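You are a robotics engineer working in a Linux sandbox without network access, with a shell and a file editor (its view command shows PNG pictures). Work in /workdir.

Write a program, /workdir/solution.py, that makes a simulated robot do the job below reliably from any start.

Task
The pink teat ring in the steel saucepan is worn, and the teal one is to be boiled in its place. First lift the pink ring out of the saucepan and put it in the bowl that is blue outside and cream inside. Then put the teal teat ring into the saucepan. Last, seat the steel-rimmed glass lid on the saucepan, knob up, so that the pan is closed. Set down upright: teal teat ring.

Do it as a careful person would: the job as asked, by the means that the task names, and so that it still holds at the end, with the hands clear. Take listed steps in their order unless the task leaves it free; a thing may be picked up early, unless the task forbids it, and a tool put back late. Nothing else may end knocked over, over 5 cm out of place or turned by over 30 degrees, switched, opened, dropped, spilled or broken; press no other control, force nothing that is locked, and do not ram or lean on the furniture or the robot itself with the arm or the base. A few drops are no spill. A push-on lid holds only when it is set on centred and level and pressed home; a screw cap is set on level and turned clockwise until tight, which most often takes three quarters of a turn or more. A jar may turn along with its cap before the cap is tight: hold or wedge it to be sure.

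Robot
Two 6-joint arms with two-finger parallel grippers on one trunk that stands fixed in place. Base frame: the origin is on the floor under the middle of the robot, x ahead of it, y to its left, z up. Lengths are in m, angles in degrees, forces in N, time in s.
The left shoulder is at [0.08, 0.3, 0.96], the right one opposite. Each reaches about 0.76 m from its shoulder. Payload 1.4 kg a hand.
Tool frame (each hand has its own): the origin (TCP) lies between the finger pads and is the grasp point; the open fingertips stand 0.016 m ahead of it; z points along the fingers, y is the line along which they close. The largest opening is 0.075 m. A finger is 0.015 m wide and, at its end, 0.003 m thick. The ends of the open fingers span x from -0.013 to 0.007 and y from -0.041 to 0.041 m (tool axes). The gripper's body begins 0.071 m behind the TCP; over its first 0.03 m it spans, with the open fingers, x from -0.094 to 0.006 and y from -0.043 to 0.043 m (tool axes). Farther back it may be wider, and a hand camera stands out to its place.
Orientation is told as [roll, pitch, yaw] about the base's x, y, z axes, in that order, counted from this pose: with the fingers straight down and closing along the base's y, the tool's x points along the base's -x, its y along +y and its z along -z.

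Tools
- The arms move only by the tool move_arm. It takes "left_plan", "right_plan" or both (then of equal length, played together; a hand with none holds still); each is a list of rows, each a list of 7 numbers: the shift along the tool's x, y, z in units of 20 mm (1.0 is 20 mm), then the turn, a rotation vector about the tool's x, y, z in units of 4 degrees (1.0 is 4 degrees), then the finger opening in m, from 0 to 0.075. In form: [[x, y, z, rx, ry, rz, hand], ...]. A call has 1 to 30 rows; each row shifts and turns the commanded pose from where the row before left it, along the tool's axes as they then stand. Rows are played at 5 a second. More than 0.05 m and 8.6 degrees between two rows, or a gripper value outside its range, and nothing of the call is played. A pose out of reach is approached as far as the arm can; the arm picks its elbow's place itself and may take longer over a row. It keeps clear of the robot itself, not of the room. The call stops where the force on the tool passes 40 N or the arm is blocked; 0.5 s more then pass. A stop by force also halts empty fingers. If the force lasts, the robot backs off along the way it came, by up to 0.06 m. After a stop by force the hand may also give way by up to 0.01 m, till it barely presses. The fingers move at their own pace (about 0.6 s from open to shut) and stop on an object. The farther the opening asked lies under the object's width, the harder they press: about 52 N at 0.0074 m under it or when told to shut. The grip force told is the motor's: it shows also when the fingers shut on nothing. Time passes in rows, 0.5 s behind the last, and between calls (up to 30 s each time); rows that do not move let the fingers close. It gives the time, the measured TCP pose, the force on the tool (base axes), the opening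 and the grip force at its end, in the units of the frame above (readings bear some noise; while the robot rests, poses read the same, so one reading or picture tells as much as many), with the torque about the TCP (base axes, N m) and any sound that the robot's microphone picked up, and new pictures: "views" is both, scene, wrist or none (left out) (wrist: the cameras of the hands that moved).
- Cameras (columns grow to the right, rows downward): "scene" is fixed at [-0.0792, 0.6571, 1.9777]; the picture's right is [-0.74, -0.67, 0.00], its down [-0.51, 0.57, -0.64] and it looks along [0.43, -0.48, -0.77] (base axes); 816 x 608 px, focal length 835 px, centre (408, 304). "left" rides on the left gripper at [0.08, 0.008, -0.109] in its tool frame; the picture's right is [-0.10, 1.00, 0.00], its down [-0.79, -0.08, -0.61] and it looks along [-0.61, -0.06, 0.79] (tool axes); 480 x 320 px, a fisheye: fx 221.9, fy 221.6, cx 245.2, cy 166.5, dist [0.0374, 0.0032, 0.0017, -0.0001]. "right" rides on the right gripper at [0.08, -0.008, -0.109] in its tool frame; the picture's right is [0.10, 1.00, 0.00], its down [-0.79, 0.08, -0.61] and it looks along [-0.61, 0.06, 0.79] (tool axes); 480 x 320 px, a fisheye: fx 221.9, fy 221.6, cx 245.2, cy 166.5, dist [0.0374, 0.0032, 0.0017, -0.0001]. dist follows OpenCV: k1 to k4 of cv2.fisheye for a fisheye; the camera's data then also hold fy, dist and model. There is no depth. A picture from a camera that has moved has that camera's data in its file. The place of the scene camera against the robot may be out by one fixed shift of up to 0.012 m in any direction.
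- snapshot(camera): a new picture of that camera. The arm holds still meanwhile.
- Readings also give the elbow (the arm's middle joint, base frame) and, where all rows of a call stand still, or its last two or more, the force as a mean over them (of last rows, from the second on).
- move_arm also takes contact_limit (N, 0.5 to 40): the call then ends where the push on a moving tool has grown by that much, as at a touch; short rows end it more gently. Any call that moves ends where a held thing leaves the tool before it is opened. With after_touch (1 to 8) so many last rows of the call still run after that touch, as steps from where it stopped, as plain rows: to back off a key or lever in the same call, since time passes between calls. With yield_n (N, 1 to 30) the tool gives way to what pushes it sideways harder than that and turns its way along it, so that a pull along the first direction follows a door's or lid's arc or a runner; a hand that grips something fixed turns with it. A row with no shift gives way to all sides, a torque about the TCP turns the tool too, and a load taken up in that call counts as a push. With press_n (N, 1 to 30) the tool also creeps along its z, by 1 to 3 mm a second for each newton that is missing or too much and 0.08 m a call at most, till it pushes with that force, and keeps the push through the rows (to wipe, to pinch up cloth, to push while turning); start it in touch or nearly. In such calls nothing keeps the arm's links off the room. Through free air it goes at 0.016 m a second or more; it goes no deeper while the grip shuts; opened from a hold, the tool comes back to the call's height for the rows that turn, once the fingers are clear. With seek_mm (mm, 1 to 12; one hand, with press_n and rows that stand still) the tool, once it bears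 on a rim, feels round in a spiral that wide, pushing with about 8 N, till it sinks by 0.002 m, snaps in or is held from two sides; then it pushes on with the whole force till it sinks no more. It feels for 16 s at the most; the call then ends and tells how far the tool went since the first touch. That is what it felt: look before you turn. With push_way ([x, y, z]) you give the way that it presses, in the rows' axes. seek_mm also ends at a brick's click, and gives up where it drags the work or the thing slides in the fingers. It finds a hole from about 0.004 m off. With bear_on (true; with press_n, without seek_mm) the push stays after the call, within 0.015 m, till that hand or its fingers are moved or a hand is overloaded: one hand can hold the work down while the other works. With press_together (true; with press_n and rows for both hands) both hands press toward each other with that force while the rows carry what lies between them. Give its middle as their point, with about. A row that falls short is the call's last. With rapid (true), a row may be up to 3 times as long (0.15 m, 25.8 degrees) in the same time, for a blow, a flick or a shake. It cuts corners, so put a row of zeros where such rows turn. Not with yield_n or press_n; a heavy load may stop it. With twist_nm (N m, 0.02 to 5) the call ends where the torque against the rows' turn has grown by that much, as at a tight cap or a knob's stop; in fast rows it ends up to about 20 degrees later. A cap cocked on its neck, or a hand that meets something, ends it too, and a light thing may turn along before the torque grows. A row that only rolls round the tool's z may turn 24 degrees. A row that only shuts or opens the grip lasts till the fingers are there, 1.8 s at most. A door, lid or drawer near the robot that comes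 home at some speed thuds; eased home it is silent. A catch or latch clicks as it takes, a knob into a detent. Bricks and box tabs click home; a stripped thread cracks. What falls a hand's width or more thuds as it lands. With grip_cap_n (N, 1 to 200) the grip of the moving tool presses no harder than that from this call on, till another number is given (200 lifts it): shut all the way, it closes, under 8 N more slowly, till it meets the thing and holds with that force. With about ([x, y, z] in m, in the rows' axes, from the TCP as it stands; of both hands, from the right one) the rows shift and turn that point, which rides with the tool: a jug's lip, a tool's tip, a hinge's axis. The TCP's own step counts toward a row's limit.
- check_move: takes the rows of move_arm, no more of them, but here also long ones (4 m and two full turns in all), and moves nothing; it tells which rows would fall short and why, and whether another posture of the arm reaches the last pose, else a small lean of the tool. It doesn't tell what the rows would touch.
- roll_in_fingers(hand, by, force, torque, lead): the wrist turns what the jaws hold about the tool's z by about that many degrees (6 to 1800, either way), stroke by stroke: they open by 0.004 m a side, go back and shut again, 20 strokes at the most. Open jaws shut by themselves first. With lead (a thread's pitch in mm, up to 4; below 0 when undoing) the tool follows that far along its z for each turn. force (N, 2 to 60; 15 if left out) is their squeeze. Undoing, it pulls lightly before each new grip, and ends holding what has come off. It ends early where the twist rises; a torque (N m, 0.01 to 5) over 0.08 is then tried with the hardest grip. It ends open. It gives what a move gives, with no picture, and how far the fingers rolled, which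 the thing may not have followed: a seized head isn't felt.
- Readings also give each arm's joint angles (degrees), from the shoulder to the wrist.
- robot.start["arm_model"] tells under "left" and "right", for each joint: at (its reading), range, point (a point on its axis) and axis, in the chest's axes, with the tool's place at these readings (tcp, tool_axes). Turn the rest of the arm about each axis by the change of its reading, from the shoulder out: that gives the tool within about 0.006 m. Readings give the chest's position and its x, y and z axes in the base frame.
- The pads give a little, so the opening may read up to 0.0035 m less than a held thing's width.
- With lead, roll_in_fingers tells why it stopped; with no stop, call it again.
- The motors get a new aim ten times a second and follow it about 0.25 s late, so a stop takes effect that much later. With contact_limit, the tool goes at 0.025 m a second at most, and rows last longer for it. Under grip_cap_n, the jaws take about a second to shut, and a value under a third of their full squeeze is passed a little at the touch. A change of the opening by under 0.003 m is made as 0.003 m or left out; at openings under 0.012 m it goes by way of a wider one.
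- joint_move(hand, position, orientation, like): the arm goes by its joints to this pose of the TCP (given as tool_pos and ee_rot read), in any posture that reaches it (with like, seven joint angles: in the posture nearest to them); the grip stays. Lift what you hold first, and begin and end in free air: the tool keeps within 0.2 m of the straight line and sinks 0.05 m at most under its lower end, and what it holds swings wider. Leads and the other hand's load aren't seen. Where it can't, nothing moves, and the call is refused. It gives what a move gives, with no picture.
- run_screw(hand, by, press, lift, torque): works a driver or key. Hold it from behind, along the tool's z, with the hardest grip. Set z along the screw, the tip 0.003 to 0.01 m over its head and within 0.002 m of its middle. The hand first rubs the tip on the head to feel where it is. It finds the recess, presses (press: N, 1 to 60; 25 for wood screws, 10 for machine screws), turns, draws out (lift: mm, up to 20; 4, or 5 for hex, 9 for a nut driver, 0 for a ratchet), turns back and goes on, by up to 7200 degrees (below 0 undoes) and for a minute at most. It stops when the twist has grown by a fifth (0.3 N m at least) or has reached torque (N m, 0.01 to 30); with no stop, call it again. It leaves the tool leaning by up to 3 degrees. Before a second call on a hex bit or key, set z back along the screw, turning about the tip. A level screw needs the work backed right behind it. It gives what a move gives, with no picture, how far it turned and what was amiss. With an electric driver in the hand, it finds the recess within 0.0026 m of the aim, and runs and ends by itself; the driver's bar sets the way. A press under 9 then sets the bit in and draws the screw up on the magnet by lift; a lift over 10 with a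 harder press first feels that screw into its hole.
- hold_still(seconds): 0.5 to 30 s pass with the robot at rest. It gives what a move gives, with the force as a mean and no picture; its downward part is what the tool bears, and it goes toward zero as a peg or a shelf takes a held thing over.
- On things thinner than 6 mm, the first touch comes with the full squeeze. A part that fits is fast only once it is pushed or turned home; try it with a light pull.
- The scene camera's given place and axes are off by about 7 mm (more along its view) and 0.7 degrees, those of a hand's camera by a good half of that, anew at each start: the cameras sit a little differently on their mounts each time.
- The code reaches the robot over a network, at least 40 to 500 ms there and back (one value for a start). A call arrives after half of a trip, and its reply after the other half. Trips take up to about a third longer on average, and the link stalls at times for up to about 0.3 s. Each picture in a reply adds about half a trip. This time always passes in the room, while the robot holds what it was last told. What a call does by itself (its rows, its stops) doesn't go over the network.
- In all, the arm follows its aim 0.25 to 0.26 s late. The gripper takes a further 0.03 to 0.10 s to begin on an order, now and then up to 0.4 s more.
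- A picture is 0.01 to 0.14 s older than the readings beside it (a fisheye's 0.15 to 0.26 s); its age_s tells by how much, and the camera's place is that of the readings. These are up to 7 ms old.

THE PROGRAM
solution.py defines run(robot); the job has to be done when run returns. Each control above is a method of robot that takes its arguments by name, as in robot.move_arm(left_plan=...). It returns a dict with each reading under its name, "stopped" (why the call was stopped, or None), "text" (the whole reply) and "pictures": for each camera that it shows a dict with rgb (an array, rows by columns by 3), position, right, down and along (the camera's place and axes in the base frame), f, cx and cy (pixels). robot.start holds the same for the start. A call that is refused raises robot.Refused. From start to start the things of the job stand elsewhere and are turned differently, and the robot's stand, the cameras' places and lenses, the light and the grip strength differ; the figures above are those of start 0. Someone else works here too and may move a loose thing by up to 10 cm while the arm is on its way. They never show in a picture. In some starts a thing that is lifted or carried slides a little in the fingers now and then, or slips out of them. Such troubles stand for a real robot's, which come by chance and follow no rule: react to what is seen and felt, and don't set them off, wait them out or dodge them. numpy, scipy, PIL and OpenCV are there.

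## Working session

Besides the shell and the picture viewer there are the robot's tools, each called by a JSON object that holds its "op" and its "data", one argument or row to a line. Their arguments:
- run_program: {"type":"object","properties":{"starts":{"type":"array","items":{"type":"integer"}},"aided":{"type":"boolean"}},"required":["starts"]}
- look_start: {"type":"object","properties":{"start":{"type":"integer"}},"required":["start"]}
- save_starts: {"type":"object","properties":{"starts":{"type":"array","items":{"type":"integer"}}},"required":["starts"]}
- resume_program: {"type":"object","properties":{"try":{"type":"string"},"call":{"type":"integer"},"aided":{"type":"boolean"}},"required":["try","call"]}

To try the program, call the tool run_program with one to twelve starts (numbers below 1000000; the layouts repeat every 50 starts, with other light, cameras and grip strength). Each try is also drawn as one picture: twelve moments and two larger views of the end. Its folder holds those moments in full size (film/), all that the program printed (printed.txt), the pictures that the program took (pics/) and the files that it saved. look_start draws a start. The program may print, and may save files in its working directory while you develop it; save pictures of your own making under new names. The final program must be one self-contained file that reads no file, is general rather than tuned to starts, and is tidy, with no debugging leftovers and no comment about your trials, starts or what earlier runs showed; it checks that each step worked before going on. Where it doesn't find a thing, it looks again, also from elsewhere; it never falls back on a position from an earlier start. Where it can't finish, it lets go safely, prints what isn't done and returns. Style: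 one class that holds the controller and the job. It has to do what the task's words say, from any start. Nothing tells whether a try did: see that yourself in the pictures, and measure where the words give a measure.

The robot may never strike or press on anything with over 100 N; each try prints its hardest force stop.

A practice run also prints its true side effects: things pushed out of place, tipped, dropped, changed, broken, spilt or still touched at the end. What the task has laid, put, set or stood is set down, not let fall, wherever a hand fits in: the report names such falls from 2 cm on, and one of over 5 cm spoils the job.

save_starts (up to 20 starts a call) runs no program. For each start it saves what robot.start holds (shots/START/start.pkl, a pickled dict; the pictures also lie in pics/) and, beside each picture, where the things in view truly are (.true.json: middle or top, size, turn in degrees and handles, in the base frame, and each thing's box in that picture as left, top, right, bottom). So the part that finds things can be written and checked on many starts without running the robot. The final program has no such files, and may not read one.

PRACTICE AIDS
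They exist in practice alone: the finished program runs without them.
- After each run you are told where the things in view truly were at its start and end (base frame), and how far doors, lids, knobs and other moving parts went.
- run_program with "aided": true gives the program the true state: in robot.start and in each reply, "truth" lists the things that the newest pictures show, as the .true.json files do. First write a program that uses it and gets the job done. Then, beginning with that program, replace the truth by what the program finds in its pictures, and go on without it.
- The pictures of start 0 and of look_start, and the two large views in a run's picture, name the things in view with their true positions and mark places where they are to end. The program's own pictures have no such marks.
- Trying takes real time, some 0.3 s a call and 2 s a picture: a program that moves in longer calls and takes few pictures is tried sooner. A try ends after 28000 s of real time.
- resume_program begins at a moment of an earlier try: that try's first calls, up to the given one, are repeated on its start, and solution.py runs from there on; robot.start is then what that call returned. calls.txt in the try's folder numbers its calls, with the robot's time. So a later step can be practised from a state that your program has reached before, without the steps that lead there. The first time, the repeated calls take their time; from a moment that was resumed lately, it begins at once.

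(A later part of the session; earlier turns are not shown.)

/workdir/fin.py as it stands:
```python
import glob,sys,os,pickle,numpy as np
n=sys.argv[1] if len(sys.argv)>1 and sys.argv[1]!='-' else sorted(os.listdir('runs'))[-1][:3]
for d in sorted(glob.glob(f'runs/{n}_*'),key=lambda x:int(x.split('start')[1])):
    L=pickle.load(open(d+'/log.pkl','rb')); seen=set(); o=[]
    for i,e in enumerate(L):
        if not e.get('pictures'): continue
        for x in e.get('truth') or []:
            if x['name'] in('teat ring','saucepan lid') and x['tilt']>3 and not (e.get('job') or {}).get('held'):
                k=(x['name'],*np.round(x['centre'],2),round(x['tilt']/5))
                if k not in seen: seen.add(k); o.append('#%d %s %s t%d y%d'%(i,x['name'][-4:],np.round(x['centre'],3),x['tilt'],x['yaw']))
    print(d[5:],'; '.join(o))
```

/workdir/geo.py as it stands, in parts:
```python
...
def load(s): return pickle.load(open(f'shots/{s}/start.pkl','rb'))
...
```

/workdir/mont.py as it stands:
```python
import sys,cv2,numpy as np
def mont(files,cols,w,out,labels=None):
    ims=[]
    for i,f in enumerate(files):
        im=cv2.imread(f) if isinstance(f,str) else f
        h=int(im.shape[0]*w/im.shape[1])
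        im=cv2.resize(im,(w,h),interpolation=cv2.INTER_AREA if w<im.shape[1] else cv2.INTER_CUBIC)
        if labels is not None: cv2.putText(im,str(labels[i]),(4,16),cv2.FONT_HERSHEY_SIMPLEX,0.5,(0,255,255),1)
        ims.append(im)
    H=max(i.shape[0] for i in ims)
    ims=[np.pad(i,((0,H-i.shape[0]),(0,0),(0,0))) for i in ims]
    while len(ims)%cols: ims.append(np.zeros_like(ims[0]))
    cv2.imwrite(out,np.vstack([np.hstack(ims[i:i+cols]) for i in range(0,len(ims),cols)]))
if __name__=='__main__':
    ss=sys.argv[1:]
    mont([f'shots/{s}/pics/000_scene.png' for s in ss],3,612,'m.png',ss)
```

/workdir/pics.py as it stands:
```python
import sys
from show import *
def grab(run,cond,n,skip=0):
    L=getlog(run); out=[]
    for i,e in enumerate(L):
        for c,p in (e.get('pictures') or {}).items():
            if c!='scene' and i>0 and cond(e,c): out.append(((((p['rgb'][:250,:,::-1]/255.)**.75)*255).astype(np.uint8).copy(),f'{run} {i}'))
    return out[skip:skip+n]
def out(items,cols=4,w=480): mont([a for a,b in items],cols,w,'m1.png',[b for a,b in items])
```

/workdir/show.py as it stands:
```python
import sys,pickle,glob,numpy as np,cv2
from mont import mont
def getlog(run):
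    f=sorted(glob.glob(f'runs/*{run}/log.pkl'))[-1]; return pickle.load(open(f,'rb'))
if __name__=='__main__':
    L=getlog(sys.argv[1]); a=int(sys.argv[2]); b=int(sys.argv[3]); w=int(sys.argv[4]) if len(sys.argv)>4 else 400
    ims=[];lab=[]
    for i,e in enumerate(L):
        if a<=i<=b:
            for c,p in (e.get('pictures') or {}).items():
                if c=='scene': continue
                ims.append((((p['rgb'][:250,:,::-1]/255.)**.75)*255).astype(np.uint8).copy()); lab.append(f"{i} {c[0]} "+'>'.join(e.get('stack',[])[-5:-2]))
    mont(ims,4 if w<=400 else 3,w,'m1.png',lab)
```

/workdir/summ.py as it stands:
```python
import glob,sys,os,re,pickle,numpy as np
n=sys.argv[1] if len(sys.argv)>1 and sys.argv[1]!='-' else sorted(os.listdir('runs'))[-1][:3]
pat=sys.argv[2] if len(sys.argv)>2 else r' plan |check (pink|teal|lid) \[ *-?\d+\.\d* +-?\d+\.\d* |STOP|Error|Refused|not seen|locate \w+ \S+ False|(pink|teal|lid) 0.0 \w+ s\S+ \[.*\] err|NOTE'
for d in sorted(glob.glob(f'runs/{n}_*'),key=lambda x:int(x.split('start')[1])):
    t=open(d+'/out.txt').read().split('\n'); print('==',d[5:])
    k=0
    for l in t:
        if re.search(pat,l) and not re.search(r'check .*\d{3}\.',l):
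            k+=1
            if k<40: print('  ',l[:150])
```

{"op": "run_program", "data": {
  "starts": [209,213,320,321,322,323,324,326],
  "aided": true
}}

```text
start 209: the program ran to its end; ended at 183 s after 111 calls; force stops 0; side effects: none; picture: runs/018_start209/film.png
truly, at the start (base frame, m): teat ring middle [0.5, 0.08, 0.881], turned -90.0 degrees; cereal bowl middle [0.462, -0.211, 0.884], turned -135.0 degrees; teat ring middle [0.738, 0.253, 0.876], turned -97.0 degrees; saucepan middle [0.583, 0.08, 0.899], turned 0.0 degrees; saucepan lid middle [0.572, 0.396, 0.879], turned 126.0 degrees; top drawer middle [0.549, 0.247, 0.706], slid to 0.0 (shut 0.0, open 0.38); kitchen scale tare button middle [0.632, -0.329, 0.869], slid to -0.0 (shut 0.0, open 0.002); spare teat cover middle [0.8, 0.3, 0.875], turned -90.0 degrees; kitchen scale middle [0.715, -0.27, 0.859], turned -87.0 degrees; teat cover middle [0.637, 0.633, 0.875], turned -90.0 degrees; middle drawer middle [0.539, 0.247, 0.478], slid to 0.0 (shut 0.0, open 0.38); pan cupboard left door middle [0.369, -0.236, 0.454], turned to 0.0 degrees (shut 0.0, open 100.0)
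truly, at the end (base frame, m): teat ring middle [0.462, -0.211, 0.884], turned -116.0 degrees; cereal bowl middle [0.462, -0.211, 0.884], turned -135.0 degrees; teat ring middle [0.491, 0.086, 0.881], turned -116.0 degrees; saucepan middle [0.583, 0.08, 0.899], turned 0.0 degrees; saucepan lid middle [0.501, 0.08, 0.965], turned 98.0 degrees; kitchen scale tare button middle [0.632, -0.329, 0.869], slid to -0.0 (shut 0.0, open 0.002)
truly, parts that move: top drawer slides from 0 (shut) to 380 (open) mm: 0 at the start, 0 to 0 on the way, 0 at the end; kitchen scale tare button slides from 0 (shut) to 2 (open) mm: -0 at the start, -0 to -0 on the way, -0 at the end; middle drawer slides from 0 (shut) to 380 (open) mm: 0 at the start, 0 to 0 on the way, 0 at the end; pan cupboard left door turns from 0 (shut) to 100 (open) degrees: 0 at the start, 0 to 0 on the way, 0 at the end; microwave door turns from 0 (shut) to 100 (open) degrees: 0 at the start, 0 to 0 on the way, 0 at the end; kettle switch turns from 0 (shut) to 14 (open) degrees: 0 at the start, 0 to 0 on the way, 0 at the end; kettle lid turns from 0 (shut) to 85 (open) degrees: -0 at the start, -0 to -0 on the way, -0 at the end

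start 213: the program ran to its end; ended at 239 s after 138 calls; force stops 0; side effects: none; picture: runs/018_start213/film.png
truly, at the start (base frame, m): teat ring middle [0.55, 0.03, 0.881], turned -90.0 degrees; cereal bowl middle [0.541, -0.344, 0.884], turned -93.0 degrees; teat ring middle [0.782, 0.23, 0.876], turned -57.0 degrees; saucepan middle [0.633, 0.03, 0.899], turned 0.0 degrees; saucepan lid middle [0.548, 0.348, 0.879], turned 71.0 degrees; kitchen scale tare button middle [0.682, -0.379, 0.869], slid to -0.0 (shut 0.0, open 0.002); top drawer middle [0.599, 0.197, 0.706], slid to 0.0 (shut 0.0, open 0.38); kitchen scale middle [0.765, -0.32, 0.859], turned -87.0 degrees; teat cover middle [0.687, 0.583, 0.875], turned -90.0 degrees; pan cupboard left door middle [0.419, -0.286, 0.454], turned to 0.0 degrees (shut 0.0, open 100.0)
truly, at the end (base frame, m): teat ring middle [0.539, -0.345, 0.884], turned -130.0 degrees; cereal bowl middle [0.541, -0.344, 0.884], turned -93.0 degrees; teat ring middle [0.538, 0.036, 0.881], turned -49.0 degrees; saucepan middle [0.633, 0.03, 0.899], turned 0.0 degrees; saucepan lid middle [0.551, 0.031, 0.965], turned 46.0 degrees
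truly, parts that move: kitchen scale tare button slides from 0 (shut) to 2 (open) mm: -0 at the start, -0 to -0 on the way, -0 at the end; top drawer slides from 0 (shut) to 380 (open) mm: 0 at the start, 0 to 0 on the way, 0 at the end; pan cupboard left door turns from 0 (shut) to 100 (open) degrees: 0 at the start, 0 to 0 on the way, 0 at the end; microwave door turns from 0 (shut) to 100 (open) degrees: 0 at the start, 0 to 0 on the way, 0 at the end; kettle switch turns from 0 (shut) to 14 (open) degrees: 0 at the start, 0 to 0 on the way, 0 at the end; kettle lid turns from 0 (shut) to 85 (open) degrees: -0 at the start, -0 to -0 on the way, -0 at the end

start 320: the program ran to its end; ended at 275 s after 164 calls; force stops 0; side effects: none; picture: runs/018_start320/film.png
truly, at the start (base frame, m): teat ring middle [0.5, -0.02, 0.881], turned -90.0 degrees; cereal bowl middle [0.446, -0.213, 0.884], turned 97.0 degrees; teat ring middle [0.674, 0.182, 0.876], turned 111.0 degrees; saucepan middle [0.583, -0.02, 0.899], turned 0.0 degrees; saucepan lid middle [0.454, 0.291, 0.879], turned 139.0 degrees; top drawer middle [0.549, 0.147, 0.706], slid to 0.0 (shut 0.0, open 0.38); teat cover middle [0.637, 0.533, 0.875], turned -90.0 degrees; kitchen scale middle [0.715, -0.37, 0.859], turned -87.0 degrees; spare teat cover middle [0.8, 0.2, 0.875], turned -90.0 degrees; pan cupboard left door middle [0.369, -0.336, 0.454], turned to 0.0 degrees (shut 0.0, open 100.0)
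truly, at the end (base frame, m): teat ring middle [0.447, -0.215, 0.884], turned -106.0 degrees; cereal bowl middle [0.446, -0.213, 0.884], turned 97.0 degrees; teat ring middle [0.465, -0.043, 0.881], turned 82.0 degrees; saucepan middle [0.555, -0.049, 0.899], turned 2.0 degrees; saucepan lid middle [0.472, -0.051, 0.965], turned 100.0 degrees
truly, parts that move: top drawer slides from 0 (shut) to 380 (open) mm: 0 at the start, 0 to 0 on the way, 0 at the end; pan cupboard left door turns from 0 (shut) to 100 (open) degrees: 0 at the start, 0 to 0 on the way, 0 at the end; kitchen scale tare button slides from 0 (shut) to 2 (open) mm: -0 at the start, -0 to -0 on the way, -0 at the end; kettle switch turns from 0 (shut) to 14 (open) degrees: 0 at the start, 0 to 0 on the way, 0 at the end; middle drawer slides from 0 (shut) to 380 (open) mm: 0 at the start, 0 to 0 on the way, 0 at the end

start 321: the program ran to its end; ended at 257 s after 157 calls; force stops 0; side effects: none; picture: runs/018_start321/film.png
truly, at the start (base frame, m): teat ring middle [0.55, 0.03, 0.881], turned -90.0 degrees; cereal bowl middle [0.441, -0.197, 0.884], turned -170.0 degrees; teat ring middle [0.742, 0.216, 0.876], turned -175.0 degrees; saucepan middle [0.633, 0.03, 0.899], turned 0.0 degrees; saucepan lid middle [0.485, 0.308, 0.879], turned -31.0 degrees; top drawer middle [0.599, 0.197, 0.706], slid to 0.0 (shut 0.0, open 0.38); kitchen scale tare button middle [0.682, -0.379, 0.869], slid to -0.0 (shut 0.0, open 0.002); teat cover middle [0.687, 0.583, 0.875], turned -90.0 degrees; pan cupboard left door middle [0.419, -0.286, 0.454], turned to 0.0 degrees (shut 0.0, open 100.0)
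truly, at the end (base frame, m): teat ring middle [0.441, -0.206, 0.873], turned -86.0 degrees; cereal bowl middle [0.439, -0.205, 0.884], turned -163.0 degrees; teat ring middle [0.545, 0.037, 0.881], turned 161.0 degrees; saucepan middle [0.633, 0.03, 0.899], turned 0.0 degrees; saucepan lid middle [0.551, 0.031, 0.965], turned -61.0 degrees
truly, parts that move: top drawer slides from 0 (shut) to 380 (open) mm: 0 at the start, 0 to 0 on the way, 0 at the end; kitchen scale tare button slides from 0 (shut) to 2 (open) mm: -0 at the start, -0 to -0 on the way, -0 at the end; pan cupboard left door turns from 0 (shut) to 100 (open) degrees: 0 at the start, 0 to 0 on the way, 0 at the end; kettle switch turns from 0 (shut) to 14 (open) degrees: 0 at the start, 0 to 0 on the way, 0 at the end; middle drawer slides from 0 (shut) to 380 (open) mm: 0 at the start, 0 to 0 on the way, 0 at the end

start 322: the program ran to its end; ended at 303 s after 169 calls; force stops 0; side effects: spare ring was dropped, not set down; teat ring was let fall 13 cm into its place; picture: runs/018_start322/film.png
truly, at the start (base frame, m): teat ring middle [0.5, 0.03, 0.881], turned -90.0 degrees; cereal bowl middle [0.441, -0.229, 0.884], turned 51.0 degrees; teat ring middle [0.735, 0.177, 0.876], turned -55.0 degrees; saucepan middle [0.583, 0.03, 0.899], turned 0.0 degrees; saucepan lid middle [0.42, 0.279, 0.879], turned -119.0 degrees; top drawer middle [0.549, 0.197, 0.706], slid to 0.0 (shut 0.0, open 0.38); kitchen scale tare button middle [0.632, -0.379, 0.869], slid to -0.0 (shut 0.0, open 0.002); kitchen scale middle [0.715, -0.32, 0.859], turned -87.0 degrees; pan cupboard left door middle [0.369, -0.286, 0.454], turned to 0.0 degrees (shut 0.0, open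 100.0); teat cover middle [0.637, 0.583, 0.875], turned -90.0 degrees
truly, at the end (base frame, m): teat ring middle [0.437, -0.216, 0.873], turned 139.0 degrees; cereal bowl middle [0.439, -0.23, 0.884], turned 47.0 degrees; teat ring middle [0.49, 0.035, 0.881], turned -72.0 degrees; saucepan middle [0.583, 0.03, 0.899], turned 0.0 degrees; saucepan lid middle [0.501, 0.03, 0.966], turned -148.0 degrees; kitchen scale tare button middle [0.632, -0.379, 0.869], slid to -0.0 (shut 0.0, open 0.002)
truly, parts that move: top drawer slides from 0 (shut) to 380 (open) mm: 0 at the start, 0 to 0 on the way, 0 at the end; kitchen scale tare button slides from 0 (shut) to 2 (open) mm: -0 at the start, -0 to -0 on the way, -0 at the end; pan cupboard left door turns from 0 (shut) to 100 (open) degrees: 0 at the start, 0 to 0 on the way, 0 at the end; microwave door turns from 0 (shut) to 100 (open) degrees: 0 at the start, 0 to 0 on the way, 0 at the end; kettle switch turns from 0 (shut) to 14 (open) degrees: 0 at the start, 0 to 0 on the way, 0 at the end; middle drawer slides from 0 (shut) to 380 (open) mm: 0 at the start, 0 to 0 on the way, 0 at the end

start 323: the program ran to its end; ended at 126 s after 74 calls; force stops 0; side effects: teat ring tipped; teat ring was dropped, not set down; picture: runs/018_start323/film.png
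truly, at the start (base frame, m): teat ring middle [0.5, 0.03, 0.881], turned -90.0 degrees; cereal bowl middle [0.458, -0.209, 0.884], turned -170.0 degrees; teat ring middle [0.71, 0.21, 0.876], turned 90.0 degrees; saucepan middle [0.583, 0.03, 0.899], turned 0.0 degrees; saucepan lid middle [0.42, 0.27, 0.879], turned 23.0 degrees; top drawer middle [0.549, 0.197, 0.706], slid to 0.0 (shut 0.0, open 0.38); kitchen scale tare button middle [0.632, -0.379, 0.869], slid to -0.0 (shut 0.0, open 0.002); kitchen scale middle [0.715, -0.32, 0.859], turned -87.0 degrees; teat cover middle [0.637, 0.583, 0.875], turned -90.0 degrees; pan cupboard left door middle [0.369, -0.286, 0.454], turned to 0.0 degrees (shut 0.0, open 100.0)
truly, at the end (base frame, m): teat ring middle [0.457, -0.209, 0.884], turned -114.0 degrees; cereal bowl middle [0.458, -0.209, 0.884], turned -170.0 degrees; teat ring middle [0.714, 0.201, 0.865], turned 89.0 degrees; saucepan middle [0.583, 0.03, 0.899], turned 0.0 degrees; saucepan lid middle [0.42, 0.27, 0.879], turned 23.0 degrees; kitchen scale tare button middle [0.632, -0.379, 0.869], slid to -0.0 (shut 0.0, open 0.002)
truly, parts that move: top drawer slides from 0 (shut) to 380 (open) mm: 0 at the start, 0 to 0 on the way, 0 at the end; kitchen scale tare button slides from 0 (shut) to 2 (open) mm: -0 at the start, -0 to -0 on the way, -0 at the end; pan cupboard left door turns from 0 (shut) to 100 (open) degrees: 0 at the start, 0 to 0 on the way, 0 at the end; kettle switch turns from 0 (shut) to 14 (open) degrees: 0 at the start, 0 to 0 on the way, 0 at the end; middle drawer slides from 0 (shut) to 380 (open) mm: 0 at the start, 0 to 0 on the way, 0 at the end

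start 324: the program ran to its end; ended at 135 s after 81 calls; force stops 0; side effects: teat ring tipped; teat ring was dropped, not set down; teat ring was let fall 14 cm into its place; picture: runs/018_start324/film.png
truly, at the start (base frame, m): teat ring middle [0.55, 0.03, 0.881], turned -90.0 degrees; cereal bowl middle [0.477, -0.199, 0.884], turned -6.0 degrees; teat ring middle [0.777, 0.219, 0.876], turned -149.0 degrees; saucepan middle [0.633, 0.03, 0.899], turned 0.0 degrees; saucepan lid middle [0.55, 0.374, 0.879], turned 86.0 degrees; top drawer middle [0.599, 0.197, 0.706], slid to 0.0 (shut 0.0, open 0.38); kitchen scale tare button middle [0.682, -0.379, 0.869], slid to -0.0 (shut 0.0, open 0.002); teat cover middle [0.687, 0.583, 0.875], turned -90.0 degrees; pan cupboard left door middle [0.419, -0.286, 0.454], turned to 0.0 degrees (shut 0.0, open 100.0)
truly, at the end (base frame, m): teat ring middle [0.476, -0.199, 0.884], turned -110.0 degrees; cereal bowl middle [0.477, -0.199, 0.884], turned -6.0 degrees; teat ring middle [0.51, 0.008, 0.87], turned 142.0 degrees; saucepan middle [0.633, 0.03, 0.899], turned 0.0 degrees; saucepan lid middle [0.55, 0.374, 0.879], turned 86.0 degrees
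truly, parts that move: top drawer slides from 0 (shut) to 380 (open) mm: 0 at the start, 0 to 0 on the way, 0 at the end; kitchen scale tare button slides from 0 (shut) to 2 (open) mm: -0 at the start, -0 to -0 on the way, -0 at the end; pan cupboard left door turns from 0 (shut) to 100 (open) degrees: 0 at the start, 0 to 0 on the way, 0 at the end; kettle switch turns from 0 (shut) to 14 (open) degrees: 0 at the start, 0 to 0 on the way, 0 at the end

start 326: the program ran to its end; ended at 417 s after 182 calls; force stops 0; side effects: saucepan lid on the floor; saucepan lid was dropped, not set down; teat ring was let fall 4 cm into its place; picture: runs/018_start326/film.png
truly, at the start (base frame, m): teat ring middle [0.5, -0.02, 0.881], turned -90.0 degrees; cereal bowl middle [0.502, -0.33, 0.884], turned -1.0 degrees; teat ring middle [0.661, 0.206, 0.876], turned -2.0 degrees; saucepan middle [0.583, -0.02, 0.899], turned 0.0 degrees; saucepan lid middle [0.412, 0.238, 0.879], turned -156.0 degrees; top drawer middle [0.549, 0.147, 0.706], slid to 0.0 (shut 0.0, open 0.38); kitchen scale tare button middle [0.632, -0.429, 0.869], slid to -0.0 (shut 0.0, open 0.002); teat cover middle [0.637, 0.533, 0.875], turned -90.0 degrees; kitchen scale middle [0.715, -0.37, 0.859], turned -87.0 degrees; pan cupboard left door middle [0.369, -0.336, 0.454], turned to 0.0 degrees (shut 0.0, open 100.0)
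truly, at the end (base frame, m): teat ring middle [0.503, -0.331, 0.884], turned -128.0 degrees; cereal bowl middle [0.502, -0.33, 0.884], turned -1.0 degrees; teat ring middle [0.462, 0.021, 0.881], turned -29.0 degrees; saucepan middle [0.58, -0.017, 0.899], turned -1.0 degrees; kitchen scale tare button middle [0.632, -0.429, 0.869], slid to -0.0 (shut 0.0, open 0.002)
truly, parts that move: top drawer slides from 0 (shut) to 380 (open) mm: 0 at the start, 0 to 0 on the way, 0 at the end; kitchen scale tare button slides from 0 (shut) to 2 (open) mm: -0 at the start, -0 to -0 on the way, -0 at the end; pan cupboard left door turns from 0 (shut) to 100 (open) degrees: 0 at the start, 0 to 0 on the way, 0 at the end; microwave door turns from 0 (shut) to 100 (open) degrees: 0 at the start, 0 to 0 on the way, 0 at the end; kitchen timer dial turns from 0 (shut) to 355 (open) degrees: 0 at the start, 0 to 0 on the way, 0 at the end; kettle switch turns from 0 (shut) to 14 (open) degrees: 0 at the start, 0 to 0 on the way, 0 at the end; kettle lid turns from 0 (shut) to 85 (open) degrees: -0 at the start, -0 to -0 on the way, -0 at the end; middle drawer slides from 0 (shut) to 380 (open) mm: 0 at the start, 0 to 0 on the way, 0 at the end
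```

```bash
cd /workdir && python fin.py 018; python summ.py 018 'NOTE (lost|forced|detour)|STOP|Stopped|Error|rescue|standing|not seen|locate \w+ \S+ False' | cut -c1-140; sed -n '/forced/,/check pink \[ *-*[0-9]\.[0-9]* /p' runs/018_start321/out.txt | cut -c1-130 | head -50
```

```text
018_start209 
018_start213 
018_start320 
018_start321 #32 ring [ 0.396 -0.129  0.865] t117 y31; #54 ring [ 0.392 -0.133  0.865] t117 y28; #80 ring [ 0.441 -0.206  0.873] t117 y-86
018_start322 #74 ring [ 0.341 -0.166  0.865] t117 y-164; #103 ring [ 0.437 -0.216  0.873] t117 y139
018_start323 #69 ring [0.714 0.201 0.865] t117 y89
018_start324 #69 ring [0.51  0.008 0.87 ] t117 y142
018_start326 #133  lid [-0.011  0.235  0.074] t115 y-137
== 018_start209
   STOPPED 66 stopped in row 1 (left hand): the held thing left the tool; the commanded pose is now the measured one
     held not seen
== 018_start213
   STOPPED 70 stopped in row 1 (left hand): the held thing left the tool; the commanded pose is now the measured one
     held not seen
   locate teal 0.0 False s1.07 [-1.3 -1.4  0.4] [0. 0. 1.]
   STOPPED 103 stopped in row 7 (left hand): the held thing left the tool; the commanded pose is now the measured one
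   NOTE lost lid
== 018_start320
   NOTE forced drop ['pink', 'lift', 0.7] [0.4657, -0.0425, 0.988]
   STOPPED 29 forced: the held thing left the tool
   NOTE lost pink
   locate pink 0.0 False s1.06 [-2.1  1.3 -0.7] [0. 0. 1.]
   STOPPED 47 stopped in row 4 (right hand): the held thing left the tool; the commanded pose is now the measured one
   NOTE lost pink
   locate pink 0.0 False s1.00 [0. 0. 0.] [0. 0. 1.]
   locate pink -75.0 False s1.00 [0. 0. 0.] [0. 0. 1.]
   locate pink 75.0 False s1.00 [0. 0. 0.] [0. 0. 1.]
   locate pink 0.0 False s1.00 [-27.5 -31.8   0.8] [0. 0. 1.]
   locate pink -75.0 False s1.04 [-1.6 -1.5  1.9] [0. 0. 1.]
   NOTE detour
   NOTE detour
     held not seen
   locate teal 0.0 False s0.96 [-0.5 -0.9 -0. ] [0. 0. 1.]
== 018_start321
   NOTE forced drop ['pink', 'go_and_face', 0.35] [0.4474, -0.0769, 1.0298]
   STOPPED 31 forced: the held thing left the tool
   NOTE lost pink
   pink rescue plan collar [12.] [128.] left 76.0 cost 2.6 reach 0.0896 room 0.0191
   pink rescue plan dome [12.] [132.] left 89.0 cost 72.6 reach 0.0773 room 0.0028
   pink rescue plan collar [6.] [124.] left 81.0 cost 0.9 reach 0.0863 room 0.0178
   pink rescue plan dome [6.] [140.] left 97.0 cost 52.5 reach 0.0892 room 0.0056
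     held not seen
   locate teal 0.0 False s1.08 [0.3 0.2 0.5] [0. 0. 1.]
   locate teal 75.0 False s0.85 [-1.7 -3.2 -1.6] [0. 0. 1.]
   NOTE detour
== 018_start322
   NOTE forced drop ['pink', 'go_and_face', 0.9] [0.3799, -0.2137, 1.0328]
   STOPPED 31 forced: the held thing left the tool
   NOTE lost pink
   locate pink 0.0 False s0.96 [0. 0. 0.] [0. 0. 1.]
   locate pink -75.0 False s0.96 [0. 0. 0.] [0. 0. 1.]
   locate pink 0.0 False s0.96 [-1.2 -0.1 -1.3] [0. 0. 1.]
   locate pink -75.0 False s0.95 [ 0.6 -1.9 -1. ] [0. 0. 1.]
   NOTE detour
   locate pink 75.0 False s1.00 [ 2.9  1.3 -1.5] [0. 0. 1.]
   pink rescue plan collar [-30.] [60.] left 17.0 cost inf reach -1.0000 room 0.0000
   pink rescue plan dome [24.] [116.] left 64.0 cost 58.7 reach 0.0757 room 0.0054
   pink rescue plan collar [24.] [68.] left 25.0 cost 16.2 reach 0.2432 room 0.0128
   pink rescue plan dome [6.] [84.] left 41.0 cost 14.6 reach 0.1890 room 0.0188
     held not seen
== 018_start323
   NOTE forced drop ['teal', 'lift', 0.9] [0.6543, 0.2218, 1.0086]
   STOPPED 66 forced: the held thing left the tool
   NOTE lost teal
   teal rescue plan collar [-30.] [60.] left 17.0 cost inf reach -1.0000 room 0.0000
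   teal rescue plan dome [-30.] [60.] left 17.0 cost inf reach -1.0000 room 0.0000
   Stopped: the teal lies where the hand cannot take it. Not done: stand the teal ring in the saucepan; seat the lid on the saucepan.
== 018_start324
   NOTE forced drop ['teal', 'go_and_face', 0.8] [0.5204, 0.0956, 1.0452]
   STOPPED 68 forced: the held thing left the tool
   NOTE lost teal
   teal rescue plan collar [-30.] [60.] left 17.0 cost inf reach -1.0000 room 0.0000
   teal rescue plan dome [-30.] [60.] left 17.0 cost inf reach -1.0000 room 0.0000
   Stopped: the teal lies where the hand cannot take it. Not done: stand the teal ring in the saucepan; seat the lid on the saucepan.
== 018_start326
   locate teal 0.0 False s1.00 [-4.6  2.9  1.3] [0. 0. 1.]
   STOPPED 98 stopped in row 8 (left hand): the held thing left the tool; the commanded pose is now the measured one
   NOTE lost lid
   STOPPED 114 stopped in row 6 (left hand): the held thing left the tool; the commanded pose is now the measured one
   NOTE lost lid
   NOTE forced drop ['lid', 'go_and_face', 0.5] [0.3663, 0.1433, 1.0391]
   STOPPED 132 forced: the held thing left the tool
   NOTE lost lid
   locate lid 0.0 False s0.00 [0. 0. 0.] [-0.  0.  1.]
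   NOTE detour
   locate lid 75.0 False s0.00 [0. 0. 0.] [-0.  0.  1.]
   NOTE detour
   locate lid -75.0 False s0.00 [0. 0. 0.] [-0.  0.  1.]
   NOTE detour
   locate lid 0.0 False s0.00 [0. 0. 0.] [-0.    0.03  1.  ]
   NOTE detour
   locate lid 75.0 False s0.00 [0. 0. 0.] [-0.    0.03  1.  ]
   NOTE detour
   locate lid -75.0 False s0.00 [0. 0. 0.] [-0.    0.03  1.  ]
   NOTE detour
   locate lid 0.0 False s0.00 [0. 0. 0.] [0.05 0.01 1.  ]
   NOTE detour
   locate lid 75.0 False s0.00 [0. 0. 0.] [0.05 0.01 1.  ]
   NOTE detour
   locate lid -75.0 False s0.00 [0. 0. 0.] [0.05 0.01 1.  ]
   Stopped: the lid was not found. Not done: seat the lid on the saucepan.
NOTE forced drop ['pink', 'go_and_face', 0.35] [0.4474, -0.0769, 1.0298]
STOPPED 31 forced: the held thing left the tool
NOTE lost pink
locate bowl 0.0 True s0.83 [-6.8 -5.9  5.1] [0. 0. 1.]
locate bowl 0.0 True s0.98 [ 7.6  4.5 -5.5] [0. 0. 1.]
locate bowl 0.0 True s1.07 [0.1 0.1 0. ] [0. 0. 1.]
locate pink 0.0 True s1.10 [ 11.  -14.5  -0.5] [ 0.49 -0.77 -0.39]
locate pink 0.0 True s1.09 [0.1 0.2 0.1] [ 0.47 -0.78 -0.4 ]
check pink [-58.9  88.   19.8] 113.6
pink rescue plan collar [12.] [128.] left 76.0 cost 2.6 reach 0.0896 room 0.0191
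pink rescue plan dome [12.] [132.] left 89.0 cost 72.6 reach 0.0773 room 0.0028
pink 0.07 True s0.94 [-2.5 -2.8  5.2] [ 0.53 -0.75 -0.4 ] err [0.1 0.8 2.6]
pink 0.042 True s0.95 [ 0.2  1.  -1.6] [ 0.52 -0.75 -0.4 ] err [ 1.6 -0.7 -0.1]
pink 0.018 False s0.00 [0. 0. 0.] [ 0.52 -0.75 -0.4 ] err [-0.1  0.9  2.8]
NOTE pink final [-3.2 -8.4  5.7]
NOTE pink final [-5.3 -9.9 -0. ]
locate pink 0.0 True s1.11 [-5.2 -6.2 -3.1] [ 0.62 -0.64 -0.45]
locate pink 0.0 True s1.11 [ 0.1  0.  -0. ] [ 0.62 -0.64 -0.45]
check pink [-66.3  80.1  20.3] 117.0
pink rescue plan collar [6.] [124.] left 81.0 cost 0.9 reach 0.0863 room 0.0178
pink rescue plan dome [6.] [140.] left 97.0 cost 52.5 reach 0.0892 room 0.0056
pink 0.07 True s0.96 [-3.1 -1.6 -0.7] [ 0.6  -0.65 -0.45] err [ 0.3 -0.6  3.1]
pink 0.042 True s0.96 [ 1.4 -0.2  1.1] [ 0.61 -0.65 -0.45] err [0.2 0.9 0.6]
pink 0.018 False s0.00 [0. 0. 0.] [ 0.61 -0.65 -0.45] err [ 1.2 -0.4  0.2]
NOTE pink final [ 0.2  0.3 -0.4]
  held [0.5 0.6 7.8] [40.2 -0.5 40.4] s0.97 0.0452
pink release 0.0 14.0 0.0 cost 47.3 reach 0.0567 room 0.0213 off 149.1
  held [2.  0.  4.7] [39.7  1.7 40.9] s0.97 0.0452
locate bowl 0.0 True s0.93 [-6.3 -8.8 -0.4] [0. 0. 1.]
  held [ 2.5 -0.   4. ] [39.9  1.4 40.7] s0.97 0.0452
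locate bowl 0.0 True s1.03 [ 0.4 -0.2 -0. ] [0. 0. 1.]
pink release 0.0 12.0 0.0 cost 47.3 reach 0.0541 room 0.0209 off 147.6
  held [0.9 0.1 6.3] [39.3  1.4 41.3] s0.97 0.0452
put 0.13 True s1.03 [-3.6  0.1 -0.2] err [ 1.4  1.5 -3.8]
  held [-0.5  0.1  9. ] [39.3  0.6 41.3] s0.98 0.0452
put 0.07 True s0.92 [6.6 1.8 2.6] err [-0.7 -1.2  2.3]
  held [-0.3  0.2  8.8] [39.5  1.  41.1] s0.98 0.0452
put 0.042 True s1.05 [-0.5  1.6  0.1] err [-3.1 -0.6  2.9]
down 0.018 err [4.4 0.7 4.2]
down -0.003 err [ 0.3 -0.8 -1.3]
locate pink 0.0 True s1.07 [25.2  1.8 26.3] [-0.88 -0.17 -0.45]
locate pink 0.0 True s1.07 [ 0.   0.1 -0. ] [-0.88 -0.17 -0.45]
check pink [25.6  3.3 26.6] 116.6
locate pan 0.0 True s1.00 [-3.8 -4.8 10. ] [0. 0. 1.]
locate pan 0.0 True s1.09 [ 0.  -0.1  0.2] [0. 0. 1.]
locate lid 0.0 True s0.96 [ 9.8 -9.1  4.2] [0. 0. 1.]
locate lid 0.0 True s1.06 [0.  0.1 0.2] [0. 0. 1.]
locate teal 0.0 True s1.12 [ 11.2 -12.6   7.5] [0. 0. 1.]
locate teal 0.0 True s1.12 [ 0.1 -0.3  0. ] [0. 0. 1.]
check teal [195.9 192.5  -5. ] 0.0
```

```bash
cd /workdir && cat > tl.py <<'EOF'
import sys,numpy as np
from show import getlog
L=getlog(sys.argv[1]); h=sys.argv[2]
for i in range(int(sys.argv[3]),int(sys.argv[4])+1):
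    e=L[i]; a=e.get('args',{}); p=a.get(h+'_plan')
    print(i,'%.1f'%e['time'],'>'.join(e['stack'][-4:-1]),len(p) if p else '',p[-1][-1] if p else '',np.round(e[h+'_tool_pos'],3),e[h+'_finger_gap'],e[h+'_grip_force'],'held' if e['job']['held'] else '',(e['stopped'] or '')[:30],e.get('sound') or e.get('sounds') or '')
EOF
python tl.py 018_start209 left 64 72; echo; python tl.py 018_start213 left 69 73; python tl.py 018_start213 left 101 104;echo;  python tl.py 018_start320 right 44 48; echo; python tl.py 018_start326 left 96 99;  python tl.py 018_start326 left 112 115; python tl.py 018_start326 left 127 132; grep -n -B8 -A22 "STOPPED 66" runs/018_start209/out.txt | cut -c1-130
```

```text
64 104.4 approach>see>look 1 0.045 [0.736 0.256 0.9  ] 0.045 0.1   
65 105.8 pick>approach>move 2 0.045 [0.746 0.253 0.888] 0.045 0.1   
66 109.0 transfer>pick>set_grip 3 0.0 [0.756 0.253 0.9  ] 0.0094 24.7  stopped in row 1 (left hand):  
67 111.7 pick>lift>move 10 0.0 [0.693 0.257 1.01 ] 0.0094 25.0 held  
68 112.8 transfer>pick>look 1 0.0 [0.693 0.258 1.011] 0.0094 24.6 held  
69 116.1 go_and_face>travel>move 11 0.0 [0.414 0.125 1.034] 0.0094 24.7 held  
70 117.1 confirm>see>look 1 0.0 [0.414 0.125 1.034] 0.0094 25.0 held  
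71 118.3 confirm>see>look 1 0.0 [0.414 0.125 1.034] 0.0094 25.2 held  
72 119.8 put>lower>move 2 0.0 [0.444 0.117 1.04 ] 0.0094 25.0 held  

69 116.9 pick>approach>move 2 0.045 [0.782 0.228 0.879] 0.045 0.1   
70 120.4 transfer>pick>set_grip 3 0.0 [0.789 0.22  0.891] 0.0118 9.8  stopped in row 1 (left hand):  
71 123.5 pick>lift>move 11 0.0 [0.732 0.248 1.012] 0.0118 9.4 held  
72 124.5 transfer>pick>look 1 0.0 [0.732 0.248 1.012] 0.0118 9.1 held  
73 128.1 go_and_face>travel>move 11 0.0 [0.456 0.083 1.034] 0.0096 15.3 held  
101 177.7 pick>approach>move 2 0.075 [0.547 0.346 0.891] 0.0747 0.1   
102 180.2 transfer>pick>set_grip 3 0.0 [0.55  0.346 0.893] 0.04 36.2   
103 183.1 pick>lift>move 10 0.0 [0.501 0.34  0.988] 0.0 24.3 held stopped in row 7 (left hand):  
104 184.9 close_pan>transfer>set_grip 3 0.075 [0.501 0.341 0.988] 0.075 0.0   

44 75.2 approach>see>look 1 0.045 [ 0.458 -0.048  0.928] 0.045 0.0   
45 76.4 pick>approach>move 2 0.045 [ 0.463 -0.041  0.906] 0.045 0.0   
46 79.6 transfer>pick>set_grip 3 0.0 [ 0.464 -0.039  0.906] 0.0175 10.1   
47 81.6 pick>lift>move 10 0.0 [ 0.453 -0.05   0.935] 0.0103 23.2 held stopped in row 4 (right hand): 
48 83.0 clear_pan>transfer>set_grip 3 0.045 [ 0.453 -0.05   0.935] 0.0452 0.2   

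96 157.9 pick>approach>move 2 0.075 [0.413 0.242 0.894] 0.0749 0.1   
97 160.5 transfer>pick>set_grip 3 0.0 [0.413 0.241 0.893] 0.0403 35.0   
98 162.9 pick>lift>move 10 0.0 [0.362 0.251 1.   ] 0.0106 0.1 held stopped in row 8 (left hand):  
99 164.7 close_pan>transfer>set_grip 3 0.075 [0.362 0.251 1.   ] 0.0746 0.0   
112 181.8 pick>approach>move 2 0.075 [0.369 0.249 0.897] 0.0746 0.1   
113 184.4 transfer>pick>set_grip 3 0.0 [0.369 0.25  0.895] 0.0403 35.1   
114 186.5 pick>lift>move 10 0.0 [0.334 0.256 0.964] 0.0116 0.3 held stopped in row 6 (left hand):  
115 188.2 close_pan>transfer>set_grip 3 0.075 [0.334 0.256 0.964] 0.0749 0.0   
127 203.5 approach>see>look 1 0.075 [0.341 0.255 0.914] 0.0749 0.0   
128 205.1 pick>approach>move 2 0.075 [0.352 0.253 0.896] 0.0749 0.1   
129 207.7 transfer>pick>set_grip 3 0.0 [0.353 0.252 0.895] 0.0403 34.5   
130 210.4 pick>lift>move 10 0.0 [0.282 0.263 1.015] 0.0403 34.7 held  
131 211.4 transfer>pick>look 1 0.0 [0.282 0.263 1.015] 0.0403 34.9 held  
132 218.6 go_and_face>travel>move 10 0.0 [0.366 0.143 1.039] 0.0 0.0 held forced: the held thing left th 
32-locate teal 0.0 True s1.10 [-4.4  4.7 -1.2] [0. 0. 1.]
33-locate teal 0.0 True s1.11 [0.2 0.2 0. ] [0. 0. 1.]
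34-check teal [233.1 169.1  -5. ] 0.0
35-teal plan 0.0 58.0 0.0 cost 11.8 reach 0.0197 room 0.0242
36-teal 0.07 True s1.14 [12.7 -1.1 -9.9] [0. 0. 1.] err [ 3.1 -1.2 -0.8]
37-teal 0.042 True s1.15 [ 1.9 -0.8  0.9] [0. 0. 1.] err [-4.8  2.5 -6.5]
38-teal 0.018 True s1.16 [ 1.5 -2.7  1.6] [0. 0. 1.] err [ 3.1  0.5 -2.6]
39-NOTE teal final [ 0.7 -1.6  2.3]
40:STOPPED 66 stopped in row 1 (left hand): the held thing left the tool; the commanded pose is now the measured one
41-  held [ 5.2 -0.1 18.3] [-50.4   1.5 -26.6] s0.95 0.0094
42-teal release 0.0 46.0 0.0 cost 4.1 reach 0.1205 room 0.0190 off 16.2
43-  held [ 4.8 -1.  18.3] [-49.8   0.7 -27.7] s0.94 0.0094
44-locate pan 0.0 True s0.98 [ 2.6  0.3 -6.6] [0. 0. 1.]
45-  held [ 4.8 -0.9 18.1] [-49.9   0.8 -27.6] s0.94 0.0094
46-locate pan 0.0 True s1.08 [0.  0.3 0.1] [0. 0. 1.]
47-teal release 0.0 46.0 0.0 cost 3.6 reach 0.1239 room 0.0180 off 15.1
48-  held [ 4.7 -1.3 18.6] [-49.8   0.6 -27.8] s0.94 0.0094
49-put 0.13 True s1.10 [1.1 0.5 0.8] err [-4.3  1.   2.7]
50-  held [ 3.6 -1.8 21.8] [-49.5   0.9 -28.2] s0.91 0.0094
51-put 0.07 True s1.06 [-0.3 -0.8 -0.2] err [ 0.8 -1.6  5.1]
52-  held not seen
53-put 0.042 True s0.94 [ 0.4 -0.2 -0. ] err [ 0.7 -0.1  0.6]
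54-down 0.018 err [-2.5  1.  -3.1]
55-down -0.003 err [-1.4  0.5 -0.5]
56-locate teal 0.0 True s0.99 [-13.1   4.5   5. ] [0. 0. 1.]
57-locate teal 0.0 True s0.98 [0.1 0.1 0.2] [0. 0. 1.]
58-check teal [-9.2  5.2 -0.1] 0.0
59-locate lid 0.0 True s0.91 [ 0.1 -0.5 -0.1] [0. 0. 1.]
60-check lid [ 69.3 311.  -86.4] 0.0
61-lid plan 0.0 32.0 0.0 cost 3.2 reach 0.0464 room 0.0559
62-lid 0.07 True s0.88 [ 1.8 -2.  -2.1] [0. 0. 1.] err [2.4 1.3 0.5]
```

```bash
cd /workdir && cat > t_g.py <<'EOF'
import glob,sys,re,pickle,numpy as np
for d in sum([sorted(glob.glob(f'runs/{n}_*')) for n in sys.argv[2:]],[]):
    t=open(d+'/out.txt').read().split('\n'); L=pickle.load(open(d+'/log.pkl','rb'))
    nm=sys.argv[1]
    ii=[i for i,e in enumerate(L) if i and e['stack'][-3:-1]==['pick','set_grip'] and (L[i+1]['job']['held'] or [0])[0]==nm]
    h='right' if nm=='pink' else 'left'
    for k,l in enumerate(t):
        if l.startswith(f'NOTE {nm} final'):
            nx=[x for x in t[k+1:k+3] if 'held [' in x]
            if nx and ii:
                i=ii.pop(0); mv=(np.array(L[i][h+'_tool_pos'])-L[i-1][h+'_tool_pos'])*1000
                pl=[x for x in t[:k] if x.startswith(nm+' plan')][-1].split()[2:5]
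                print(d[5:],pl,l[15:].strip(),'moved',np.round(mv).astype(int),L[i][h+'_finger_gap'],L[i][h+'_grip_force'],nx[0][7:])
EOF
python t_g.py teal 015 016 018; python t_g.py pink 016 018
```

```text
015_start0 ['0.0', '68.0', '-45.0'] [ 0.8 -0.5 -0.6] moved [4 0 7] 0.013 9.3 [ 11.4  -7.  -12.2] [-4.2 21.5] s0.96 0.0096
015_start15 ['0.0', '28.0', '0.0'] [-0.2 -1.1 -0.7] moved [ 4 -3  1] 0.0104 18.8 [-1.4  0.5 -8.2] [1.2 0.4] s0.95 0.0104
015_start17 ['10.0', '66.0', '-35.0'] [-3.4 -3.1  1.1] moved [6 0 8] 0.0144 10.2 [ 15.8  -4.5 -11.4] [-5.7 24.5] s0.96 0.0093
015_start19 ['0.0', '54.0', '0.0'] [-2.   0.4  0.1] moved [3 1 2] 0.0108 16.6 [ 11.1  -0.9 -11.4] [ 3.8 -0.5] s0.96 0.0101
015_start40 ['0.0', '64.0', '20.0'] [-4.  3.  1.] moved [ 5 -3  8] 0.0111 8.8 [11.6 -0.3 -6.3] [  4.1 -14.2] s0.95 0.0104
016_start202 ['-20.0', '48.0', '0.0'] [-6.1  1.8  0.2] moved [5 0 4] 0.0109 21.4 [ 4.6 -2.6 -6.7] [ 5.9 -3.1] s0.94 0.0105
016_start203 ['0.0', '48.0', '0.0'] [-4.5  0.2  1.9] moved [5 0 3] 0.0108 11.0 [ 3.8 -0.9 -6.6] [ 3.8 -0.1] s0.96 0.0108
016_start205 ['0.0', '50.0', '0.0'] [-4.  -0.3  0.7] moved [3 0 2] 0.0109 14.4 [ 4.1 -0.6 -5.3] [5.1 0.4] s0.96 0.0105
016_start207 ['0.0', '56.0', '0.0'] [-3.9  0.1  0.6] moved [4 0 3] 0.0104 11.1 [ 7.5 -1.5 -6.8] [3.3 0.2] s0.96 0.0104
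016_start208 ['10.0', '48.0', '0.0'] [ 2.3  0.5 -1.1] moved [ 3  1 -2] 0.0105 12.5 [ 2.8  0.  -5.5] [4.8 0.1] s0.95 0.0105
016_start209 ['0.0', '58.0', '0.0'] [-6.3 -0.6  0.7] moved [ 1 -1 -1] 0.0212 13.2 [14.  -1.4 -1. ] [4.5 0.2] s0.95 0.0212
016_start211 ['0.0', '42.0', '0.0'] [-4.2 -0.3  0.9] moved [5 0 3] 0.0105 10.2 [ 2.4 -0.5 -7.3] [3.9 0.6] s0.95 0.0105
016_start212 ['0.0', '48.0', '0.0'] [-5.   0.6 -0.3] moved [ 6 -1  2] 0.0109 10.2 [ 1.6 -0.6 -4.1] [ 5.  -1.2] s0.95 0.0109
016_start213 ['-10.0', '68.0', '35.0'] [ 0.5  0.9 -0.4] moved [3 0 6] 0.0133 13.0 [ 13.4  -1.2 -11. ] [ -6. -20.] s0.95 0.0102
016_start216 ['0.0', '50.0', '0.0'] [-4.5 -0.6 -0.3] moved [ 3 -1  5] 0.0107 23.5 [ 6.3 -2.3 -7.7] [ 4.3 -0.1] s0.96 0.0104
016_start218 ['0.0', '26.0', '0.0'] [-0.3  1.   0.1] moved [4 0 2] 0.0109 15.2 [-2.4  0.2 -8.1] [0.6 0.2] s0.95 0.0109
016_start25 ['0.0', '60.0', '0.0'] [-3.4 -0.3  0.1] moved [ 4 -1  4] 0.0109 18.3 [12.9 -3.9 -7.7] [ 6.1 -1.6] s0.95 0.0109
018_start209 ['0.0', '58.0', '0.0'] [ 0.7 -1.6  2.3] moved [10  0 12] 0.0094 24.7 [ 5.2 -0.1 18.3] [-50.4   1.5 -26.6] s0.95 0.0094
018_start213 ['-20.0', '66.0', '30.0'] [-6.   4.8 -0.9] moved [ 7 -8 12] 0.0118 9.8 [-2.2 -0.5 13. ] [-54.8   2.2 -15.4] s0.93 0.0118
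018_start320 ['0.0', '46.0', '0.0'] [-4.5 -0.9 -0.2] moved [ 5 -2  2] 0.0103 12.4 [ 2.7 -0.3  4.3] [-41.9   0.1 -38.6] s0.96 0.0103
018_start321 ['0.0', '54.0', '0.0'] [-6.3  0.3  0.6] moved [ 3 -1  5] 0.011 16.6 [ 0.7 -0.3 10.6] [-48.8   0.7 -29.4] s0.95 0.0104
018_start322 ['0.0', '56.0', '0.0'] [-0.8  0.  -0.6] moved [0 0 0] 0.0108 13.7 [ 0.  -0.   9.4] [-49.6   0.8 -28.1] s0.94 0.0108
018_start324 ['0.0', '62.0', '10.0'] [-0.2  0.2 -0.5] moved [-1  0 -5] 0.0188 13.9 [-5.3  2.9  6.5] [-49.9  11.3 -25.1] s0.94 0.0188
018_start326 ['0.0', '40.0', '0.0'] [ 0.2 -0.1  2.2] moved [ 3 -1  0] 0.0102 10.3 [3.6 0.1 7.8] [-38.8   0.7 -41.8] s0.95 0.0102
016_start202 ['0.0', '34.0', '0.0'] [-0.1  0.9 -1.1] moved [ 3  2 -1] 0.0101 11.8 [-4.  -3.8 -3.9] [1.7 1. ] s0.96 0.0101
016_start203 ['0.0', '34.0', '0.0'] [-1.2  1.2  0.6] moved [3 3 1] 0.0108 16.2 [ 2.   1.4 -8.9] [1.6 0.5] s0.95 0.0108
016_start205 ['0.0', '42.0', '0.0'] [-1.  -1.1 -0.1] moved [2 3 0] 0.0101 13.1 [ 0.5  0.  -6.2] [1.6 0.6] s0.96 0.0101
016_start207 ['0.0', '32.0', '0.0'] [-1.5  0.1  0.2] moved [5 2 2] 0.0104 13.3 [ 0.1 -0.1 -8.7] [2.6 1.5] s0.96 0.0104
016_start208 ['0.0', '22.0', '0.0'] [-0.  -0.4 -0.7] moved [5 3 1] 0.0089 27.6 [-5.5 -4.2 -6.3] [2.2 1.3] s0.95 0.0089
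016_start209 ['0.0', '34.0', '0.0'] [ 0.5 -0.1  0.1] moved [3 2 0] 0.0097 25.2 [-1.8 -1.7 -6.5] [0.6 1. ] s0.96 0.0097
016_start211 ['0.0', '28.0', '0.0'] [ 0.2  0.6 -0.4] moved [4 3 1] 0.0095 28.7 [-3.1 -2.4 -7.4] [2.2 0.6] s0.96 0.0095
016_start212 ['0.0', '22.0', '0.0'] [-0.2 -0.7 -0.6] moved [2 1 1] 0.0136 9.0 [-2.  -1.2 -8.2] [-0.4 -0.2] s0.96 0.0112
016_start213 ['0.0', '36.0', '0.0'] [0.6 0.3 1. ] moved [3 2 3] 0.0087 32.0 [ -2.3  -1.9 -11.4] [2.6 2.4] s0.96 0.0084
016_start216 ['0.0', '24.0', '0.0'] [-0.9 -0.8  0.2] moved [5 1 0] 0.0125 15.1 [-1.8 -2.  -7. ] [0.9 0.6] s0.96 0.0125
016_start218 ['0.0', '40.0', '0.0'] [ 3.9 -0.7 -1.5] moved [ 1  0 -2] 0.0099 11.4 [-1.1 -1.7 -6.2] [1.4 0.6] s0.96 0.0099
016_start25 ['0.0', '18.0', '0.0'] [ 0.4  0.2 -0.6] moved [5 3 1] 0.008 30.6 [-7.6 -4.3 -5.8] [2.  1.8] s0.95 0.008
018_start209 ['0.0', '34.0', '0.0'] [ 1.   0.4 -1.4] moved [2 2 0] 0.0101 10.4 [ 6.  -0.   3.9] [-31.5  -0.2 -47.5] s0.96 0.0101
018_start213 ['0.0', '36.0', '0.0'] [-1.2 -0.1  0.4] moved [4 2 3] 0.0099 10.6 [ 5.4 -0.3  7.9] [-34.6  -0.8 -45.3] s0.95 0.0099
018_start320 ['0.0', '14.0', '0.0'] [-0.5  0.   0. ] moved [3 1 6] 0.0108 20.6 [-0.8  0.1  7.3] [ -2.1   0.4 -57. ] s0.96 0.0108
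018_start321 ['0.0', '36.0', '0.0'] [0.2 2.3 0. ] moved [2 2 0] 0.0103 11.0 [4.7 0.1 3.8] [-34.8   0.4 -45.1] s0.95 0.0103
018_start321 ['0.0', '36.0', '0.0'] [ 0.2  0.3 -0.4] moved [-1  0 -3] 0.0454 13.9 [0.5 0.6 7.8] [40.2 -0.5 40.4] s0.97 0.0452
018_start322 ['0.0', '30.0', '0.0'] [ 0.2 -0.1 -0. ] moved [ 4  3 -1] 0.0091 33.6 [ 8.3 -0.2  3.5] [-27.7   0.1 -49.8] s0.96 0.0089
018_start322 ['0.0', '30.0', '0.0'] [4.  2.  2.7] moved [0 0 0] 0.0396 15.6 [ 1.1 -0.4 13. ] [ 55.8  -1.7 -11.6] s0.92 0.0396
018_start323 ['0.0', '30.0', '0.0'] [ 0.5  0.1 -0.2] moved [3 2 1] 0.0099 11.3 [ 6.1 -0.4  5.4] [-28.7   0.2 -49.3] s0.96 0.0099
018_start324 ['0.0', '36.0', '0.0'] [2.7 0.4 0.3] moved [1 1 0] 0.0099 10.7 [ 5.3 -0.2  7.6] [-33.8  -0.1 -45.9] s0.96 0.0099
018_start326 ['0.0', '24.0', '0.0'] [-1.2 -0.3 -1.5] moved [5 3 3] 0.0092 31.0 [ 6.8 -0.   5.9] [-24.2  -0.3 -51.6] s0.96 0.0092
```

```bash
cd /workdir && cat > t_d.py <<'EOF'
from pics import *
it=[]
for run,ii in (('018_start209',(62,64,68)),('018_start213',(66,68,72))):
    L=getlog(run)
    for i in ii: it.append(((((L[i]['pictures']['left']['rgb'][:220,100:400,::-1]/255.)**.7)*255).astype(np.uint8).copy(),f'{run} {i}'))
out(it,3,500)
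EOF
python t_d.py
```

```text
(no output)
```

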